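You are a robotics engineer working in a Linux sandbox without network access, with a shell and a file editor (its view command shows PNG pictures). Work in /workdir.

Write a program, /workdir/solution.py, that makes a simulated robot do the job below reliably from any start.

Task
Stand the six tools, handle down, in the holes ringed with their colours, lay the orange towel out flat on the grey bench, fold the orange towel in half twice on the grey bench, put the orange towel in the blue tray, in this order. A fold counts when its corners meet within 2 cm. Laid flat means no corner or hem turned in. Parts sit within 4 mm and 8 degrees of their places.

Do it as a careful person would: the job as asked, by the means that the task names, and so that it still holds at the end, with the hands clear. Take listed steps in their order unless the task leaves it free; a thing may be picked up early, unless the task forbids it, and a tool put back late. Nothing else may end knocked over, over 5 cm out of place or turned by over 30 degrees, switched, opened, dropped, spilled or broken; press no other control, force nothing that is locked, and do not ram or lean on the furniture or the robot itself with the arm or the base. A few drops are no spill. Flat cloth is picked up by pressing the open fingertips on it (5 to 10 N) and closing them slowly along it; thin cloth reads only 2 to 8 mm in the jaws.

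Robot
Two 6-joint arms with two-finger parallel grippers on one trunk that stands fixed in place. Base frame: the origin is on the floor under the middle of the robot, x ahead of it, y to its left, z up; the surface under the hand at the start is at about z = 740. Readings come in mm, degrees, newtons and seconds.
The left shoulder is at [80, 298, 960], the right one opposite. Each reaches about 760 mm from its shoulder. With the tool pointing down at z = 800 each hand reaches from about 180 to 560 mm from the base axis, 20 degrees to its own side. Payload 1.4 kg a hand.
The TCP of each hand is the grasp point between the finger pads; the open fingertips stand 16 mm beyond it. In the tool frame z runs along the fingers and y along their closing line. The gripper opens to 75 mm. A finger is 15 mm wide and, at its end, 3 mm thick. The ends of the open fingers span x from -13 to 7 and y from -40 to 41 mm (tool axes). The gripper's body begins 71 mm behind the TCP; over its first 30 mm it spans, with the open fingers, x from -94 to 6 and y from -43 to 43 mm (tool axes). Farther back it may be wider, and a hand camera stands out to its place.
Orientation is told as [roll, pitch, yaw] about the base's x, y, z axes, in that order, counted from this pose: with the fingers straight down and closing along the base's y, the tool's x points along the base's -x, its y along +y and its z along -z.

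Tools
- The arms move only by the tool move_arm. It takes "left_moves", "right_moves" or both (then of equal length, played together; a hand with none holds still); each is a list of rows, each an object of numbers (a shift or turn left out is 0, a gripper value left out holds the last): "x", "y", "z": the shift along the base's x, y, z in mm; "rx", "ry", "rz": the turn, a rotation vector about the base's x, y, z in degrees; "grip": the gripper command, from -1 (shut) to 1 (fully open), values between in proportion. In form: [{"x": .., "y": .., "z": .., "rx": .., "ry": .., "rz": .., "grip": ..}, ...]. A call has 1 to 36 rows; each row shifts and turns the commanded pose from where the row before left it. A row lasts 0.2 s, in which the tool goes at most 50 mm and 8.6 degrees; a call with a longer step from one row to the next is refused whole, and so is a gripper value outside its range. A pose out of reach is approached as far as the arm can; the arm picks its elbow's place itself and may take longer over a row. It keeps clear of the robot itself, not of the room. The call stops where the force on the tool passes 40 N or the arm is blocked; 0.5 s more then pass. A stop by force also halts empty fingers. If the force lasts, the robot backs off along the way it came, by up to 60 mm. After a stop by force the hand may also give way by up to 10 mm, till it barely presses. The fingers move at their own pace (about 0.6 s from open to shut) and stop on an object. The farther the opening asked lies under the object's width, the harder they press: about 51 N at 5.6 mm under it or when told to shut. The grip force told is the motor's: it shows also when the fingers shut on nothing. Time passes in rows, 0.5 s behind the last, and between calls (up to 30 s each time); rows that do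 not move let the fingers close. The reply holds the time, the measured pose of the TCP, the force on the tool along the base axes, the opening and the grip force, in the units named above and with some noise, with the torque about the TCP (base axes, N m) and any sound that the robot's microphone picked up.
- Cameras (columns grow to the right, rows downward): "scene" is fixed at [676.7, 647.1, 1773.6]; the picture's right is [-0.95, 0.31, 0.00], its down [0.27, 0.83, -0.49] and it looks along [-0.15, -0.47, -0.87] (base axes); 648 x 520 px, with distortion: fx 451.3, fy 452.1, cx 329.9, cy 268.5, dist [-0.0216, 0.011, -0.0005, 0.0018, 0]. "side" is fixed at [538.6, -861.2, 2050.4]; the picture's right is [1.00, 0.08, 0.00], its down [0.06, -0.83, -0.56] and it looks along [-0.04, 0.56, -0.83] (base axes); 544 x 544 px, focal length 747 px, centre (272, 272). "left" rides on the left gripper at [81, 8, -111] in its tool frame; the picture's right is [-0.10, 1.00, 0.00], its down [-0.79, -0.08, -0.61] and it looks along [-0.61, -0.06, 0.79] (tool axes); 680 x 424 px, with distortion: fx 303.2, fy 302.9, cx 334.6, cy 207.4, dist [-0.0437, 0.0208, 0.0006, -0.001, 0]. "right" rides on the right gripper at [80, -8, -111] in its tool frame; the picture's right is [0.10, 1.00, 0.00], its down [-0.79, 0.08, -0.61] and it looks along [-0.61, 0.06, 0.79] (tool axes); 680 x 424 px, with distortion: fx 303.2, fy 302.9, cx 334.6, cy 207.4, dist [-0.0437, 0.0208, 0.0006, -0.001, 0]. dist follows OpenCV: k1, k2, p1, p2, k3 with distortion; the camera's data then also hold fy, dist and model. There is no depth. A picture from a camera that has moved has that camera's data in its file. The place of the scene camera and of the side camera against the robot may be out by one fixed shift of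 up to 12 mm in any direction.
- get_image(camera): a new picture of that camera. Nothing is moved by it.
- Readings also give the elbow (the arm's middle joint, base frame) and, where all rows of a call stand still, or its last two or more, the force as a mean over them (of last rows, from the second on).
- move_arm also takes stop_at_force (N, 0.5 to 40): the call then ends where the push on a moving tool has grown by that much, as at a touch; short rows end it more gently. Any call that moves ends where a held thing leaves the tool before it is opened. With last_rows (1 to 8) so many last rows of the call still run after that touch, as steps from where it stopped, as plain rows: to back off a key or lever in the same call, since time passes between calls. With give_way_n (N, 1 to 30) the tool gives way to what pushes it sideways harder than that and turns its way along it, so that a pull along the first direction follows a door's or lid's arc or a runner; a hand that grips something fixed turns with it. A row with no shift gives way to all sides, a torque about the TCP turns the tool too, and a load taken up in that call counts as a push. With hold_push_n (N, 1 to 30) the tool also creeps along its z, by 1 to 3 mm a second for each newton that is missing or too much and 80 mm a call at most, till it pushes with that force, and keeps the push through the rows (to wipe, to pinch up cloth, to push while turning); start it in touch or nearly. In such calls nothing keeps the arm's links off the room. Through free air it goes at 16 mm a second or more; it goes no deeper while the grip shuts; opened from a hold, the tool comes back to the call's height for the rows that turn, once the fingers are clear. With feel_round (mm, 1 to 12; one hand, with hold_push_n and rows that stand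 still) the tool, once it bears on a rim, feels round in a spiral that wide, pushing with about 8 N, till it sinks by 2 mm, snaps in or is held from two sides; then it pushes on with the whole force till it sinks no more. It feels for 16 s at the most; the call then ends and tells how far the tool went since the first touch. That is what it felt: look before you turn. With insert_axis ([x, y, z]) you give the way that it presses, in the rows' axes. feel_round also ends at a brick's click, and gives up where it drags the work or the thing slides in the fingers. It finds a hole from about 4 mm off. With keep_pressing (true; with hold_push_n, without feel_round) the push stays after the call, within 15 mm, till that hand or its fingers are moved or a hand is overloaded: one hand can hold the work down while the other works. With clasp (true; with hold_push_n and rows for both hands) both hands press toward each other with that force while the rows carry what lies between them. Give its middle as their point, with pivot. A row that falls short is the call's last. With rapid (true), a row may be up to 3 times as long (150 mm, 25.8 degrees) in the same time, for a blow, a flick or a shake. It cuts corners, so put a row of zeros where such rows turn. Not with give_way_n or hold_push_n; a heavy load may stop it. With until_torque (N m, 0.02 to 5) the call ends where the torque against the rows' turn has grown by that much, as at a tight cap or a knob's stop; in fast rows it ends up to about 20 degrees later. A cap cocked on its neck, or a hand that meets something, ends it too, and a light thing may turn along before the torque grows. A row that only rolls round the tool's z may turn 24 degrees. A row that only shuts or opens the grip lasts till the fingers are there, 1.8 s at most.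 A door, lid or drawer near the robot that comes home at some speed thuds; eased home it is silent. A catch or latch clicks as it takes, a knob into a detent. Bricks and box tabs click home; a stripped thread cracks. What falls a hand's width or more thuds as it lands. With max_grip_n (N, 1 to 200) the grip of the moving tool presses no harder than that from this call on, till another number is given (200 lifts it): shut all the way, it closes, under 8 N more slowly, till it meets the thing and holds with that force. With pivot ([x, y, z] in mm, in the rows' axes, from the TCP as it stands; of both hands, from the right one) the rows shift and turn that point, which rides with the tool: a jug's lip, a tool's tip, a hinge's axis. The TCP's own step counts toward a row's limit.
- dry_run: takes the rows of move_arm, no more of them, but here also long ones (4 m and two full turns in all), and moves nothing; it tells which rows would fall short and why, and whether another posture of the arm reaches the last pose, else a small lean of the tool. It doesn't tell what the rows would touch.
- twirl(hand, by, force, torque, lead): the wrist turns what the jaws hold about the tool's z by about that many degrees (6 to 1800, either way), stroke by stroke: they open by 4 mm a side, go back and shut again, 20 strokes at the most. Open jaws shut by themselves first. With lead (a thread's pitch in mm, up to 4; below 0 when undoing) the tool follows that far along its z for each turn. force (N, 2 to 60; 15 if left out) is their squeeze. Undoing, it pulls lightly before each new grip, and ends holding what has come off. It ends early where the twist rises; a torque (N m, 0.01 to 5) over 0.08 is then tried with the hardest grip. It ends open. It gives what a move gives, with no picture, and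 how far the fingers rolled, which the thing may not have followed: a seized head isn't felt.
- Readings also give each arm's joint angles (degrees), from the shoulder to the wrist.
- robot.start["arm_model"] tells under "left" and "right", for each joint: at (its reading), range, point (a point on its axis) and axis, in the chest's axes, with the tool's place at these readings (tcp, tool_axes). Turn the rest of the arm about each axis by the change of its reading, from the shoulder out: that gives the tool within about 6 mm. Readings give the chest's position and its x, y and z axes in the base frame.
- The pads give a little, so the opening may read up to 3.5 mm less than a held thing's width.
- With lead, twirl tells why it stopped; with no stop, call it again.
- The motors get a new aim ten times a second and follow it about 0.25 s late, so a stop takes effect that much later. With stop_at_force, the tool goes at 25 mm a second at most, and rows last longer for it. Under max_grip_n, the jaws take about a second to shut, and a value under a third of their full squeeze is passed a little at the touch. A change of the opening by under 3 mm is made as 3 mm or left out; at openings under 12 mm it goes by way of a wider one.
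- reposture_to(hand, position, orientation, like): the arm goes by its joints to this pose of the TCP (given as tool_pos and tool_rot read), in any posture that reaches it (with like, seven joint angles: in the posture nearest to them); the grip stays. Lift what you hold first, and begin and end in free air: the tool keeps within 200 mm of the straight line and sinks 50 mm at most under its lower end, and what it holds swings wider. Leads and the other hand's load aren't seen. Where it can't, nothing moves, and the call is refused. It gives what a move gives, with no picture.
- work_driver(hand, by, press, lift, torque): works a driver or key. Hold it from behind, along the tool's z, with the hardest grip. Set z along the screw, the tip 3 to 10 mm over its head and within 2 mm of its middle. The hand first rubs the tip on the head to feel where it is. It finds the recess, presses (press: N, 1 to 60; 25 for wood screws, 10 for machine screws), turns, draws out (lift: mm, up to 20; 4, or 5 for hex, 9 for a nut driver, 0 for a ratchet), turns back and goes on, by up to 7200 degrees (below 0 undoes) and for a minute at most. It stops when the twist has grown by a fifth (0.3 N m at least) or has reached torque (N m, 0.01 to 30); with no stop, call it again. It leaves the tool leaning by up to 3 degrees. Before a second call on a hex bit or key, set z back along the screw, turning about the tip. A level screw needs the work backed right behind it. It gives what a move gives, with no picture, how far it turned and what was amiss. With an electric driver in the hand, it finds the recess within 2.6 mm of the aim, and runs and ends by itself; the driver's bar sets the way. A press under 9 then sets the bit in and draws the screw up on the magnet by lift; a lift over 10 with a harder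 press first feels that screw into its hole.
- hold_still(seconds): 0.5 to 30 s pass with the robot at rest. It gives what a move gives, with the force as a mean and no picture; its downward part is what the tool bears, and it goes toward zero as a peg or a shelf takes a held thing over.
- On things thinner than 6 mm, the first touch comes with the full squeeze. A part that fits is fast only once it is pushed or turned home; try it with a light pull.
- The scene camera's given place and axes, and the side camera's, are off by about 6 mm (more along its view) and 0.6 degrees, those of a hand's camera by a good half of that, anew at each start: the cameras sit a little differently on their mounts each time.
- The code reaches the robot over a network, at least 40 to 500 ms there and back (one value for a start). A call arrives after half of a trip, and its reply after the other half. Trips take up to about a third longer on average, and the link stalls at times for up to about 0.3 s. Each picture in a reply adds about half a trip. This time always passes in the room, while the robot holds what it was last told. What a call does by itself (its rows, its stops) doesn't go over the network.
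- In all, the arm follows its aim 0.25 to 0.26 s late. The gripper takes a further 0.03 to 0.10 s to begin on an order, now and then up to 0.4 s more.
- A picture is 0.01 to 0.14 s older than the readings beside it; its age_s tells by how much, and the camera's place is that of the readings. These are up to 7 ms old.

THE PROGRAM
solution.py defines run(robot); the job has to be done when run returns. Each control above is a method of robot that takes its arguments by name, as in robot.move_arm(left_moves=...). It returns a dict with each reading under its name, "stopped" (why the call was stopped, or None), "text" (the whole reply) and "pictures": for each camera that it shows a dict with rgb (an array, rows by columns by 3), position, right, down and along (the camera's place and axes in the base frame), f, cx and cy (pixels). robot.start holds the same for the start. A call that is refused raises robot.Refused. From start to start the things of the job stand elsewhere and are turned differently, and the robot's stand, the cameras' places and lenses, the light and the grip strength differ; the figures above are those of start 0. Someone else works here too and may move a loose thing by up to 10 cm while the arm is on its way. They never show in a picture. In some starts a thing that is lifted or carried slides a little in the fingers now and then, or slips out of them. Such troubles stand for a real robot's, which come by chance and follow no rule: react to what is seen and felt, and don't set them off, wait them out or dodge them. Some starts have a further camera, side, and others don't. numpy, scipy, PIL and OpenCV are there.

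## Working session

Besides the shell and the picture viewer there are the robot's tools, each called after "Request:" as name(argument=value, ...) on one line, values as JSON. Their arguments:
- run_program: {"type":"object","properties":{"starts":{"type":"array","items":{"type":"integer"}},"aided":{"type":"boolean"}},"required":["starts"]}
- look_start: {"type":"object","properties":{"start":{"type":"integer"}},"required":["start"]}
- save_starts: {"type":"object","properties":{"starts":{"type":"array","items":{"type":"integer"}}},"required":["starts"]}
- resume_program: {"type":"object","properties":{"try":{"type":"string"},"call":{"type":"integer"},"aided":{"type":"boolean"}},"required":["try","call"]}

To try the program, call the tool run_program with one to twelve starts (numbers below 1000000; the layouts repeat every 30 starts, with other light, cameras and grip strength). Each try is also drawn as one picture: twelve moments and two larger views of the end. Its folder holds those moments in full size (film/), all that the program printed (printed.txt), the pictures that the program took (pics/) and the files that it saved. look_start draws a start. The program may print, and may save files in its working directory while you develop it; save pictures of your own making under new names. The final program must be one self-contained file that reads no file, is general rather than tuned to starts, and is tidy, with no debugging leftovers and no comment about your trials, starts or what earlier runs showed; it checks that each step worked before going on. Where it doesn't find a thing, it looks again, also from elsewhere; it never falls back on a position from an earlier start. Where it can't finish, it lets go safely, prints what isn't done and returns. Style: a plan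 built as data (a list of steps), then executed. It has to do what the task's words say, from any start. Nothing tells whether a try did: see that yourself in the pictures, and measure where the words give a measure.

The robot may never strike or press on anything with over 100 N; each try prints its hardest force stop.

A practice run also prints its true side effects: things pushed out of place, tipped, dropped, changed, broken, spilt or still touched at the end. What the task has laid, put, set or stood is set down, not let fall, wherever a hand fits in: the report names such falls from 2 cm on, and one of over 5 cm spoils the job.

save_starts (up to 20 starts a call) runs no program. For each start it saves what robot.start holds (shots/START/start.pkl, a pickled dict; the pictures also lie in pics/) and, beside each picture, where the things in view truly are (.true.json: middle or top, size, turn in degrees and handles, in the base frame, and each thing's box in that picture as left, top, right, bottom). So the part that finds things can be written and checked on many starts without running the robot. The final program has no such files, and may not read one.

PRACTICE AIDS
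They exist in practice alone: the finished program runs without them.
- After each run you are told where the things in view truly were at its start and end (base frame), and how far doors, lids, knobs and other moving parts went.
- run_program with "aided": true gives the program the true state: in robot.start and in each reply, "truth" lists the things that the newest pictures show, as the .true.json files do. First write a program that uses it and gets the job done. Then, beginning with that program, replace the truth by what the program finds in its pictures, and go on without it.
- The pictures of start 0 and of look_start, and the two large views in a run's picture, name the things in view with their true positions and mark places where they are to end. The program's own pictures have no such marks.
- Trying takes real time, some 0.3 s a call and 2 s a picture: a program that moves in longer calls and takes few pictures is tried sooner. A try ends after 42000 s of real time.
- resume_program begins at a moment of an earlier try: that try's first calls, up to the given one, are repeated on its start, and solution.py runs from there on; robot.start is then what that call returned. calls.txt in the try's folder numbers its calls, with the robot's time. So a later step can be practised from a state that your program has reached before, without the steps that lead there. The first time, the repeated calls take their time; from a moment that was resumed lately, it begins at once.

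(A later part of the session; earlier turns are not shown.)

```bash
cd /workdir/dev; wc -l src/*; cat src/76_fold.py
```

```text
   157 src/10_geometry.py
   120 src/20_views.py
   206 src/30_board.py
   270 src/40_arms.py
   309 src/50_survey.py
   393 src/60_tools.py
   121 src/65_reach.py
   261 src/68_finding.py
   171 src/70_cloth.py
   103 src/72_tray.py
   276 src/74_flatten.py
   329 src/76_fold.py
    89 src/90_plan.py
  2805 total


# ---------------------------------------------------------------- folding the towel
# A state of the towel: its height at the near, right, far and left side, the bounds of its length (along x) and width,
# how far a corner may be missing, the area that creases may cover, and the corners at which folded corners have to meet.

State = namedtuple('State', 'heights least most lack creases meeting')
SPREAD = State((LAYER,) * 4, (345, 270), (430, 315), 20, np.inf, ())
FLAT = State((LAYER,) * 4, (398, 285), (430, 312), 14, 400, ())
HALVED = State((16, 12, 12, 12), (188, 275), (225, 328), 24, np.inf, (2, 3))
DOUBLED = State(HALVED.heights, (170, 265), (250, 345), 40, np.inf, ())
TURNED = State((12, 12, 12, 16), (275, 188), (328, 225), 24, np.inf, (1, 2))
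QUARTERED = State((24, 22, 22, 26), (132, 178), (172, 230), 34, np.inf, (2,))
CORNERS_MEET = 20.0
# The gap that is taken, against the time: narrow while there is time to fold anew, and at last any.
PATIENCE = (1000, 4200, 4800), (19.0, CORNERS_MEET, 60)
HEM_BULGE = {2: 2.8, 4: 1.5}  # how much wider the gap looks between so many layers
PEER_DISTANCE = 178.0

HEM_INSET = 21.0
HOVER = 60.0  # the height from which a hand looks at its corner
# A fold: the state before it; how far the hands lean and roll for the pinch, how deep and hard they take the hem and how far they go along with it;
# how high they draw the hem, the length that is laid over, how far they roll to lay it down and how far they may part;
# and where each hand ends, ahead and to the left of the place on the far hem that matches its grip.
Fold = namedtuple('Fold', 'state lean opening depth force follow lift radius roll stretch ends release')
# The first fold lays its upper layer a little to the left, which the thickness of the second takes back.
FIRST_FOLD = Fold(FLAT, 8.0, 54.0, 42.0, 4.0, 0.0, 250.0, 168.0, 0.0, 25.0, {'left': (-38, 16, 0), 'right': (-47, 11, 0)}, ((12, 6), (52, 8), (58, 80)))
SECOND_FOLD = Fold(TURNED, 21.0, 62.0, 53.0, 8.0, 28.0, 116.0, 111.0, 15.0, 8.0, {'left': (-39, 1, 0), 'right': (-41, -1, 0)}, ((22, 0), (26, 14), (62, 14), (66, 80)))
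OWN_CORNERS = {'left': (0, 3), 'right': (1, 2)}  # the near and the far one


def peer(scene, arm, target, direction, yaw):
    """A close view of a target along a direction, with the hand's heading as near to yaw as it can be."""
    other, options = scene.rig.other(arm), []
    for swerve in range(-180, 180, 15):
        R = swing_onto(-UP, direction) @ hand_axes(yaw + swerve, -17)
        options.append((0.5 * abs(swerve), (target - PEER_DISTANCE * direction - R @ arm.mount()[0], R)))
    cost, pose = cheapest(scene, arm, options, FULL_OPENING, rest_pose(other))
    LOG('   peer', arm.name, target, direction, yaw, cost, yaw_of(pose[1]), arm.slack(pose), scene.room(arm, pose, FULL_OPENING))
    if cost > 150:
        return None
    travel(scene, {arm: pose, other: rest_pose(other)}, {arm: FULL_OPENING}, rest=4)
    return look(scene, arm.name, (target[:2] - 90, target[:2] + 90))


def around_corner(view, corner, z):
    """A fine plan of a corner's surroundings, and the cells in which the view shows the towel at this level."""
    plan = Plan(corner[:2] - 75, corner[:2] + 75, 0.5)
    cloth = (plan.lay(view, view.towel.astype(np.float32), z) > 0.5) & (length(plan.xy - corner[:2]) < 75)
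    if cloth.sum() < 2000:
        raise Failure('its corner is not in view')
    return plan, cloth


def outmost(plan, mask, outward):
    out = plan.xy[mask] @ along(outward)[:2]
    return plan.xy[mask][out > out.max() - 1].mean(0)


def layer_corners(view, corner, outward, top):
    """Seen from above, the corner of the uppermost layer, which ends where the shading steps, and the ends of what stands out under it."""
    plan, stack = around_corner(view, corner, top)
    shading = plan.lay(view, np.log(view.rgb[..., :2].astype(np.float32).sum(2) + 10), top)
    fine, coarse = (np.dstack(np.gradient(cv2.GaussianBlur(shading, (0, 0), s), plan.cell)) for s in (1.6, 5.6))
    steps = length(fine - coarse)
    even = steps < max(3.5 * np.median(steps[stack]), 0.008)
    upper = largest_patch(cv2.morphologyEx((stack & even).astype(np.uint8), cv2.MORPH_OPEN, disc(12)) > 0)
    return [outmost(plan, upper, outward) + 5.3 * along(outward)[:2]] + [outmost(plan, stack, outward + swerve) for swerve in (-28, 0, 28)]


def corner_gap(scene, arm, corner, outward, floor, layers):
    """How far the corners that lie stacked at one corner of the towel are apart; the lowest of four is looked for from the side."""
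    top = floor + LAYER * layers + 1
    above = peer(scene, arm, at_height(corner, top), -UP, outward + 180)
    if above is None:
        return np.inf
    points = layer_corners(above, corner, outward, top)
    beside = layers > 2 and peer(scene, arm, at_height(points[2], (floor + top) / 2), unit(along(outward + 135) - 0.6 * UP), outward + 135)
    DUMP('peer', ([above, beside or None], corner, outward, floor, top, (), np.array(STACK())))
    if beside:
        points.append(outmost(*around_corner(beside, points[2], floor - 2), outward - 22))
    LOG('  PEER', _STATE['n'], arm.name, floor, layers, cdist(points, points).max(), ((np.array(points[1:]) - points[0]) @ rz(outward + 45)[:2, :2]).round().tolist(), STACK())
    if beside and length(points[4] - points[2]) < 3.5:
        return np.inf  # an upper layer hangs down before it
    if beside and floor == BENCH:
        scene.overshoot = np.clip(5 + (points[0] - points[4]) @ along(outward + 45)[:2], -14, 14)
    return cdist(points, points).max() - HEM_BULGE[layers]


def will_do(scene, where, gap):
    """Notes the gap between the corners, and tells whether to go on with it."""
    scene.gaps[where] = gap
    return min(gap, 59) < np.interp(scene.rig.time, *PATIENCE)


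def lies_as(state, scene, views):
    """Whether the towel lies as a full, smooth rectangle of this state's size; notes its corners."""
    footprint = towel_footprint(views, BENCH + np.mean(state.heights) / 2)
    box = footprint.box()
    if box is None:
        return False
    scene.towel, seen, share = fit_towel(views, box, state.heights, 0.08)
    sizes = sizes_of(scene.towel).reshape(2, 2)[:, ::-1]
    lack, creased = footprint.lack_at(scene.towel), footprint.creased_within(scene.towel, 0)
    LOG('  slab', scene.towel.astype(int).tolist(), sizes.ravel().round(), share, 'lack', lack, 'creased', creased, CORNERS())
    return (sizes > state.least).all() and (sizes < state.most).all() and share > 0.68 and lack.max() < state.lack and creased < state.creases


def lies_folded(state, scene, views):
    """Whether the towel lies in this state, with its corners meeting."""
    if not lies_as(state, scene, views) or floor_under(scene, at_height(scene.towel.mean(0), BENCH)):
        return False
    gaps = [corner_gap(scene, scene.rig.left if k in OWN_CORNERS['left'] else scene.rig.right, scene.towel[k], frame_yaw(scene.towel) + 135 + 90 * k,
                       BENCH, 4 // len(state.meeting)) for k in state.meeting]
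    LOG('  GAPS', np.array(gaps), STACK())
    return will_do(scene, 'in the first fold' if state is HALVED else 'in the second fold', max(gaps))


def sight_corner(view, state, corners, k):
    """One of the towel's corners, refitted to the rims close by it."""
    uv = rim_of(view, view.towel, view.tray)
    close = length(view.on_level(uv, BENCH + LAYER)[:, :2] - corners[k]) < 80
    fitted, seen, share = fit_slab([(view, uv[close])], corners, state.heights, 1.0)
    LOG('  corner', view.name, k, fitted[k], fitted[k] - corners[k], seen, share)
    return at_height(fitted[k] if min(seen[k], seen[k - 1]) > 20 else corners[k], BENCH)


def sight_towel(scene, arm, state, k):
    """One of the towel's corners and the heading of its sides, as the hand above that corner sees them."""
    view = look(scene, arm.name)
    DUMP('hover', [view])
    corners, seen, share = fit_towel([view], scene.towel, state.heights, 0.15)
    LOG('  sight', arm.name, (corners - scene.towel).round().tolist(), seen, share)
    if share < 0.55 or min(seen[k], seen[k - 1]) < 30 or length(corners - scene.towel).min() > 22:
        raise Failure('the towel has moved')
    return sight_corner(view, state, corners, k), frame_yaw(corners)


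def check_grips(scene, grips, opening):
    for arm, pose in grips.items():
        if arm.slack(pose) < 0 or scene.room(arm, pose, opening) < 3:
            raise Failure('the %s hand cannot get at the towel' % arm.name)


def hem_axes(fold, arm, ahead, roll=0.0):
    return turn(roll * along(ahead + 90)) @ hand_axes(ahead - 90 * arm.side, fold.lean)


def take_hem(scene, fold):
    """Pinches the near hem by its corners; returns the heading across it, and how far from its side of the towel each hand has it."""
    arms, ahead = scene.rig.arms.values(), heading(scene.towel[1] - scene.towel[0]) + 90

    def grips_at(corners):
        grips = {arm: tips_at(corner + rz(ahead) @ [fold.depth - fold.opening / 2, -arm.side * HEM_INSET, 0], hem_axes(fold, arm, ahead, -3)) for arm, corner in corners.items()}
        check_grips(scene, grips, fold.opening)
        return grips

    grips = grips_at({arm: at_height(scene.towel[OWN_CORNERS[arm.name][0]], BENCH) for arm in arms})
    travel(scene, {arm: raised(grip, HOVER) for arm, grip in grips.items()}, dict.fromkeys(arms, fold.opening), rest=4)
    corners = {arm: sight_towel(scene, arm, fold.state, OWN_CORNERS[arm.name][0])[0] for arm in arms}
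    if fold.state is FLAT: ORDER()
    pinch(scene.rig, {arm: (pose, shifted(pose, fold.follow * along(ahead))) for arm, pose in grips_at(corners).items()}, fold.opening, fold.force)
    check_holding(arms)
    LOG('  held', *[x for arm in arms for x in ((tips_of(arm.pose) - corners[arm]) @ rz(ahead), arm.width)], STACK())
    return ahead, {arm: (tips_of(arm.pose) - corners[arm]) @ along(ahead + 90) for arm in arms}


def sight_hem(scene, fold, arm, middle, ahead):
    """The last strip of what lies on the bench ahead of the hands, as this hand sees it; None if its hem does not lie clean."""
    view = look(scene, arm.name)
    DUMP('apex', [view])
    footprint, width = towel_footprint([view]), sizes_of(scene.towel)[2]
    forth, across = ((footprint.cells - middle[:2]) @ rz(ahead)[:2, :2]).T
    if (abs(across) < width / 2).sum() < 500:
        return None
    strip = rectangle(middle + (np.percentile(forth[abs(across) < width / 2], 99) - 45) * along(ahead), ahead, (45, width / 2))
    corners, seen, share = fit_towel([view], strip, fold.state.heights, 0.12)
    lack = footprint.lack_at(corners[2:])
    LOG('  apex', arm.name, arm.width, corners[2:].round().tolist(), (corners - strip)[2:].round().tolist(), seen, share, 'lack', lack, CORNERS())
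    return corners if seen[2] > 60 and lack.max() < 6 + fold.state.lack else None


def fold_over(scene, fold):
    """Lifts the near hem, which draws the far one into reach, and lays it onto that one, each hand by the sight of its own corner."""
    rig, arms = scene.rig, scene.rig.arms.values()
    ahead, insets = take_hem(scene, fold)
    scene.trim, scene.overshoot, scene.open_side, scene.turns = scene.trim - 0.4 * scene.overshoot, 0.0, -45, 0
    LOG('  trim', scene.trim)
    trim = np.clip(scene.trim, -10, 10) * (fold is SECOND_FOLD)
    held = {arm: at_height(tips_of(arm.pose), BENCH) for arm in arms}
    middle, gap = sum(held.values()) / 2, length(held[rig.left] - held[rig.right])

    def carry_hem(points, way, speed):
        carry_cloth(scene, {arm: [(point + s * along(ahead) + z * UP, hem_axes(fold, arm, ahead, roll)) for s, z, roll in way] for arm, point in points.items()}, speed, rest=4)

    def ends_for(corners):
        ends = {arm: corner + rz(ahead) @ np.add(fold.ends[arm.name], (trim, insets[arm], 0)) for arm, corner in corners.items()}
        ends[rig.left] -= max(length(ends[rig.left] - ends[rig.right]) - gap - fold.stretch, 0) * along(ahead + 90)
        return ends

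    back = np.clip(scene.workplace[0] + 12 - middle[0], -70, 10)
    carry_hem({arm: point + 3 * arm.side * along(ahead + 90) for arm, point in held.items()}, [(0, 60, 0), (back, fold.lift, 0), (back, fold.radius, 0)], 110)
    strips = [strip for arm in arms for strip in [sight_hem(scene, fold, arm, middle, ahead)] if strip is not None]
    if not strips:
        raise Failure('the far hem does not lie clean')
    strip = np.mean(strips, 0)
    ahead = heading(strip[3] - strip[2]) - 90
    carry_hem(ends_for({arm: at_height(strip[OWN_CORNERS[arm.name][1]], BENCH) for arm in arms}), [(-0.84 * fold.radius, 1.02 * fold.radius, 0), (-45, HOVER, fold.roll)], 90)
    views = [look(scene, arm.name) for arm in arms]
    DUMP('near', views)
    ends = ends_for({arm: sight_corner(view, fold.state, strip, OWN_CORNERS[arm.name][1]) for arm, view in zip(arms, views)})
    carry_hem(ends, [(0, 10 + fold.state.heights[2], fold.roll)], 60)
    LOG('  before', *[x for arm in ends for x in (tips_of(arm.pose) - ends[arm], arm.width)], STACK())
    rig.settle({arm: tips_at(end + (10 + fold.state.heights[2]) * UP, arm.pose[1]) for arm, end in ends.items()}, 2.0, 16 * UP, (1, 1, 0.3), tries=3)
    LOG('  down', *[x for arm in ends for x in (ends[arm][:2], (tips_of(arm.pose) - ends[arm]), arm.width)], 'gap', gap, length(ends[rig.left] - ends[rig.right]), STACK())
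    let_go(scene, dict.fromkeys(arms, [s * along(ahead) + z * UP for s, z in fold.release]), 50)


def lies_halved(scene, views):
    return lies_as(TURNED, scene, views) or lies_folded(HALVED, scene, views)


def turning_left(scene):
    """The turn and the shift that bring the halved towel lengthwise onto the workplace."""
    corners, sizes = scene.towel, sizes_of(scene.towel)
    angle = wrap(-frame_yaw(corners) + 90 * (sizes[0] > sizes[1]) + 45, 180) - 45
    return angle, scene.workplace + [TOWEL_WIDTH / 2 + 12, 0] - corners.mean(0)


def lies_turned(scene, views):
    if not lies_as(TURNED, scene, views):
        return False
    angle, shift = turning_left(scene)
    return abs(angle) < 10 and -30 < shift[0] < 20 and abs(shift[1]) < 30


def turn_towel(scene):
    """Slides the halved towel round by two fingertips until it lies lengthwise."""
    angle, shift = turning_left(scene)
    middle, radius = at_height(scene.towel.mean(0), BENCH + 2 * LAYER), 120.0
    start, angle = 33 - angle, 1.05 * angle
    LOG('  TURN', angle, shift, start, STACK())
    scene.turns += 1
    slide(scene, {arm: [(middle + s * at_height(shift, 0) + arm.side * (radius + s * abs(angle) / 30) * along(start + s * angle), hand_axes(start + s * angle - 85))
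                        for s in np.linspace(0, 1, 2 + int(abs(angle) / 18))] for arm in scene.rig.arms.values()}, 1.5 * scene.turns)


# ---------------------------------------------------------------- putting the towel in the tray
# The folded towel is carried by the corner at which its own four corners lie, so that these cannot part.

Hold = namedtuple('Hold', 'across opening depth follow side run')
HANG_HEIGHT = 272.0
HOLD = Hold(90.0, 64.0, 56.0, 27.0, 30.0, 20.0)
# The way by which it is laid down: the distance from where the hand ends, the height, and the hand's roll.
LANDING = (190, HANG_HEIGHT, 12), (180, 200, 12), (120, 150, 12), (50, 80, 15), (10, 35, 20), (0, 14, 20)


def packet_axes(inward, lean, roll):
    """The right hand's axes across the folded towel's corner, rolled so that the outer finger stands lower."""
    return turn(-roll * along(inward + 90)) @ hand_axes(inward - 90, lean)


def packet_grip(scene, corner, inward):
    """The least lean with which the right hand reaches the folded towel's corner, and its poses as it begins to close and as it ends."""
    arm, point = scene.rig.right, corner + rz(inward) @ [HOLD.depth - HOLD.opening / 2, HOLD.side, 0]
    for lean in (6, 12, 18, 24, 30):
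        grip = (tips_at(point + HOLD.opening / 2 * np.sin(np.radians(14)) * UP, packet_axes(inward, lean, 14)),
                tips_at(point + HOLD.follow * along(inward), packet_axes(inward, lean, 30)))
        if min(map(arm.slack, grip)) > 6:
            break
    check_grips(scene, {arm: raised(grip[0], 4)}, HOLD.opening)
    return lean, grip


def take_packet(scene):
    """Pinches the folded towel by its open corner, with the outer finger on the bench, and lifts it until it hangs; returns the hand's lean."""
    rig, arm = scene.rig, scene.rig.right
    _, grip = packet_grip(scene, at_height(scene.towel[2], BENCH), frame_yaw(scene.towel) + HOLD.across)
    travel(scene, {arm: raised(grip[0], 80), rig.left: rest_pose(rig.left)}, {arm: HOLD.opening}, rest=4)
    corner, yaw = sight_towel(scene, arm, QUARTERED, 2)
    inward = yaw + HOLD.across
    lean, grip = packet_grip(scene, corner, inward)
    pinch(rig, {arm: grip}, HOLD.opening, 9.0)
    check_holding([arm])
    tips = tips_of(arm.pose)
    LOG('  HELD', arm.width, lean, (tips - corner) @ rz(inward), ((STACK() - tips) @ rz(inward)).round().tolist())
    carry_cloth(scene, {arm: [(tips + s * along(inward + HOLD.run) + z * UP, packet_axes(inward, lean, 12)) for s, z in ((10, 60), (60, 150), (110, HANG_HEIGHT))]}, speed=100, rest=2)
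    LOG('  HUNG', arm.width, ((STACK() - tips_of(arm.pose)) @ rz(inward)).round().tolist())
    return lean


def lay_packet(scene, frame, lean, way, rest):
    """Takes the hanging towel along a part of the way by which it comes to lie lengthwise about the origin of a frame."""
    grip = np.array([-94, -75, TRAY_FLOOR]) + rz(HOLD.across - 90) @ [HOLD.depth - HOLD.opening / 2 + HOLD.follow - 6, HOLD.side, 0]
    arm, end, inward = scene.rig.right, frame[0] + frame[1] @ grip, heading(frame[1][:, 0]) + HOLD.across - 90
    carry_cloth(scene, {arm: [(end + s * along(inward + HOLD.run) + z * UP, packet_axes(inward, lean, roll)) for s, z, roll in way]}, speed=100, rest=rest)
    LOG('  IN', arm.width, (tips_of(arm.pose) - end) @ rz(inward), ((STACK() - end) @ rz(inward)).round().tolist())
    return inward


def put_in_tray(scene):
    """Lays the folded towel into the tray, which is looked at anew while the towel hangs over it."""
    rig = scene.rig
    lean = take_packet(scene)
    lay_packet(scene, scene.tray.pose, lean, LANDING[:1], 4)
    views = [look(scene, name) for name in ['right', *rig.fixed]]
    DUMP('lifted', views)
    fit_tray(scene, views)
    scene.tray_touched, scene.open_side = True, scene.tray.yaw - 135
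    inward = lay_packet(scene, scene.tray.pose, lean, LANDING, 2)
    let_go(scene, {rig.right: [s * along(inward) + z * UP for s, z in ((-10, 10), (-50, 22), (-56, 90))]}, 50)


def lies_in_tray(scene, views):
    """Whether the towel lies within the tray's walls and has kept its shape, as seen from above."""
    find_tray(scene, views[1:3])
    look_at(scene.rig, scene.rig.right, scene.tray.pose[0], 400)
    views = [look(scene, 'right')]
    DUMP('intray', views)
    fit_tray(scene, views)
    footprint = towel_footprint(views, BENCH + 22)
    box = footprint.box()
    if box is None:
        return False
    beyond, sizes = np.percentile(outside_sides(scene.tray.corners, footprint.cells).max(1), 99.5), np.sort(sizes_of(box)[:2])
    LOG('  in tray', footprint.area, sizes, footprint.area / sizes.prod(), beyond, scene.tray.to_local(at_height(box.mean(0), BENCH)), frame_yaw(box) - scene.tray.yaw, scene.tray.pose[0], scene.tray.yaw, CORNERS())
    if beyond > 2 or (sizes < QUARTERED.least).any() or (sizes > np.add(QUARTERED.most, 12)).any() or footprint.area < 0.78 * sizes.prod():
        return False
    return will_do(scene, 'in the tray', corner_gap(scene, scene.rig.right, box[1], frame_yaw(box) - 135, BENCH + TRAY_FLOOR, 4))
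```

```bash
cd /workdir/dev; cat src/90_plan.py; cat t15.py; cat full.py; cat build.sh
```

```text
# ---------------------------------------------------------------- the plan
# A step's check, if it has one, tells from fresh views of the bench whether its result holds.

Step = namedtuple('Step', 'name action check tries')


def build_plan(scene):
    """First the tools that lie next to the stand, while it leaves the wrist room, and each half from the middle outward; then the towel."""
    colours = sorted(COLOURS, key=lambda colour: (3, 4, 5, 2, 1, 0).index(scene.board.notches[colour]))
    return [Step('stand the %s tool in its hole' % colour, partial(stand_tool, colour=colour), None, 1) for colour in colours] + [
        Step('lay the towel flat', lay_flat, lies_flat, 16),
        Step('fold the towel in half', partial(fold_over, fold=FIRST_FOLD), lies_halved, 16),
        Step('turn the towel lengthwise', turn_towel, lies_turned, 32),
        Step('fold the towel in half again', partial(fold_over, fold=SECOND_FOLD), partial(lies_folded, QUARTERED), 14),
        Step('put the towel in the tray', put_in_tray, lies_in_tray, 9),
        Step('put the tray back', return_tray, None, 2),
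        Step('see that all tools stand', check_tools, None, 2)]


def attempt(name, action, *arguments):
    """The result of an action, True if it has none, or False if it fails."""
    try:
        result = action(*arguments)
    except TROUBLES as trouble:
        print('Could not %s: %s.' % (name, trouble))
        LOG('TROUBLE', trouble, CORNERS(), '' if isinstance(trouble, Failure) else traceback.format_exc())
        return False
    return True if result is None else result


def inspect(scene):
    """Frees both hands and returns fresh views of the bench."""
    put_down(scene)
    views = overview(scene, scene.rig.arms.values())
    DUMP('after', views)
    if fit_tray(scene, views[1:3]):
        scene.book_tray()
    return views


def execute(scene, plan):
    """Works through the plan, going back as far as a failed step has undone earlier ones; returns the steps left undone."""
    used, k, missed = dict.fromkeys(plan, 0), 0, 0
    while k < len(plan) and used[plan[k]] < plan[k].tries:
        step = plan[k]
        used[step] += 1
        LOG('STEP', step.name)
        worked = attempt(step.name, step.action, scene)
        if not step.check:
            k += worked
            CHECKPOINT(step.name, scene)
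            continue
        views = attempt('look at the bench', inspect, scene)
        if not views:
            withdraw(scene.rig)
            views = attempt('look at the bench', inspect, scene)
        if not views:
            break
        if worked and attempt('check the towel', step.check, scene, views):
            LOG('DONE', step.name, REPORT(), STACK())
            CHECKPOINT(step.name, scene)
            k, missed = k + 1, 0
        else:
            LOG('NOT DONE', step.name, REPORT(), STACK())
            CHECKPOINT('not ' + step.name, scene)
            if scene.rig.time > TIME_LIMIT:
                break
            missed += 1
            while plan[k - 1].check and not (missed < 4 and attempt('check the towel', plan[k - 1].check, scene, views)):
                k -= 1
    return plan[k:]


def run(robot):
    robot = Spy(robot); VAR.update(MAIN_VAR)
    scene = Scene(robot)
    if attempt('find the tools', survey, scene):
        CHECKPOINT('surveyed', scene)
        undone = [step.name for step in execute(scene, build_plan(scene))]
        if undone and scene.tray:
            attempt('put the tray back', return_tray, scene)
        undone = undone or ['make the corners meet ' + where for where, gap in scene.gaps.items() if gap > CORNERS_MEET]
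    else:
        undone = ['the whole job']
    attempt('take the hands clear', withdraw, scene.rig)
    LOG('LEFT', undone, REPORT())
    print('Not done: %s.' % '; '.join(undone) if undone else 'All done.')
MAIN_VAR = {}
TIME_LIMIT = 1500.0
PATIENCE = (0, 1), (70, 70)
RELEASES = [((12, 6), (52, 8), (58, 80)), ((12, 3), (56, -2), (62, 80))]
def run(robot):
    robot = Spy(robot)
    scene = Scene(robot); rig = scene.rig
    survey(scene)
    r = np.random.default_rng(int(abs(robot.start['left_tool_pos'][0] * 10 + robot.start['right_tool_pos'][1] * 1000)))
    VAR.update(rng=r)
    k, j = int(r.integers(4)), int(r.integers(2))
    plan = build_plan(scene)[6:11]
    while _STATE['t'] < 1350:
        k += 1; j += 1
        VAR['peel'] = ['diag8', 'diag26', 'across', 'top'][k % 4]
        depth = int(r.choice([2, 2, 2, 2, 4, 5]))
        LOG('FOLDVAR', 'R%d' % (j % 2)); LOG('CYCLE', VAR['peel'], depth)
        plan[1] = plan[1]._replace(action=partial(fold_over, fold=FIRST_FOLD._replace(release=RELEASES[j % 2])))
        LOG('LEFT', [s.name for s in execute(scene, [Step('', lambda s: None, None, 1)] + [s._replace(tries=3 if 'turn' in s.name else 1) for s in plan[:depth]])])
    withdraw(rig)
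MAIN_VAR = dict()
TIME_LIMIT = 2700.0
PATIENCE = (1000, 2200, 2700), (19.0, CORNERS_MEET, 60)
#!/bin/bash
# usage: build.sh main.py
cd /workdir; cat dev/src/[0-9]*.py dev/devlib.py "$1" > solution.py && python3 -c "
import ast;ast.parse(open('/workdir/solution.py').read())" && date
```

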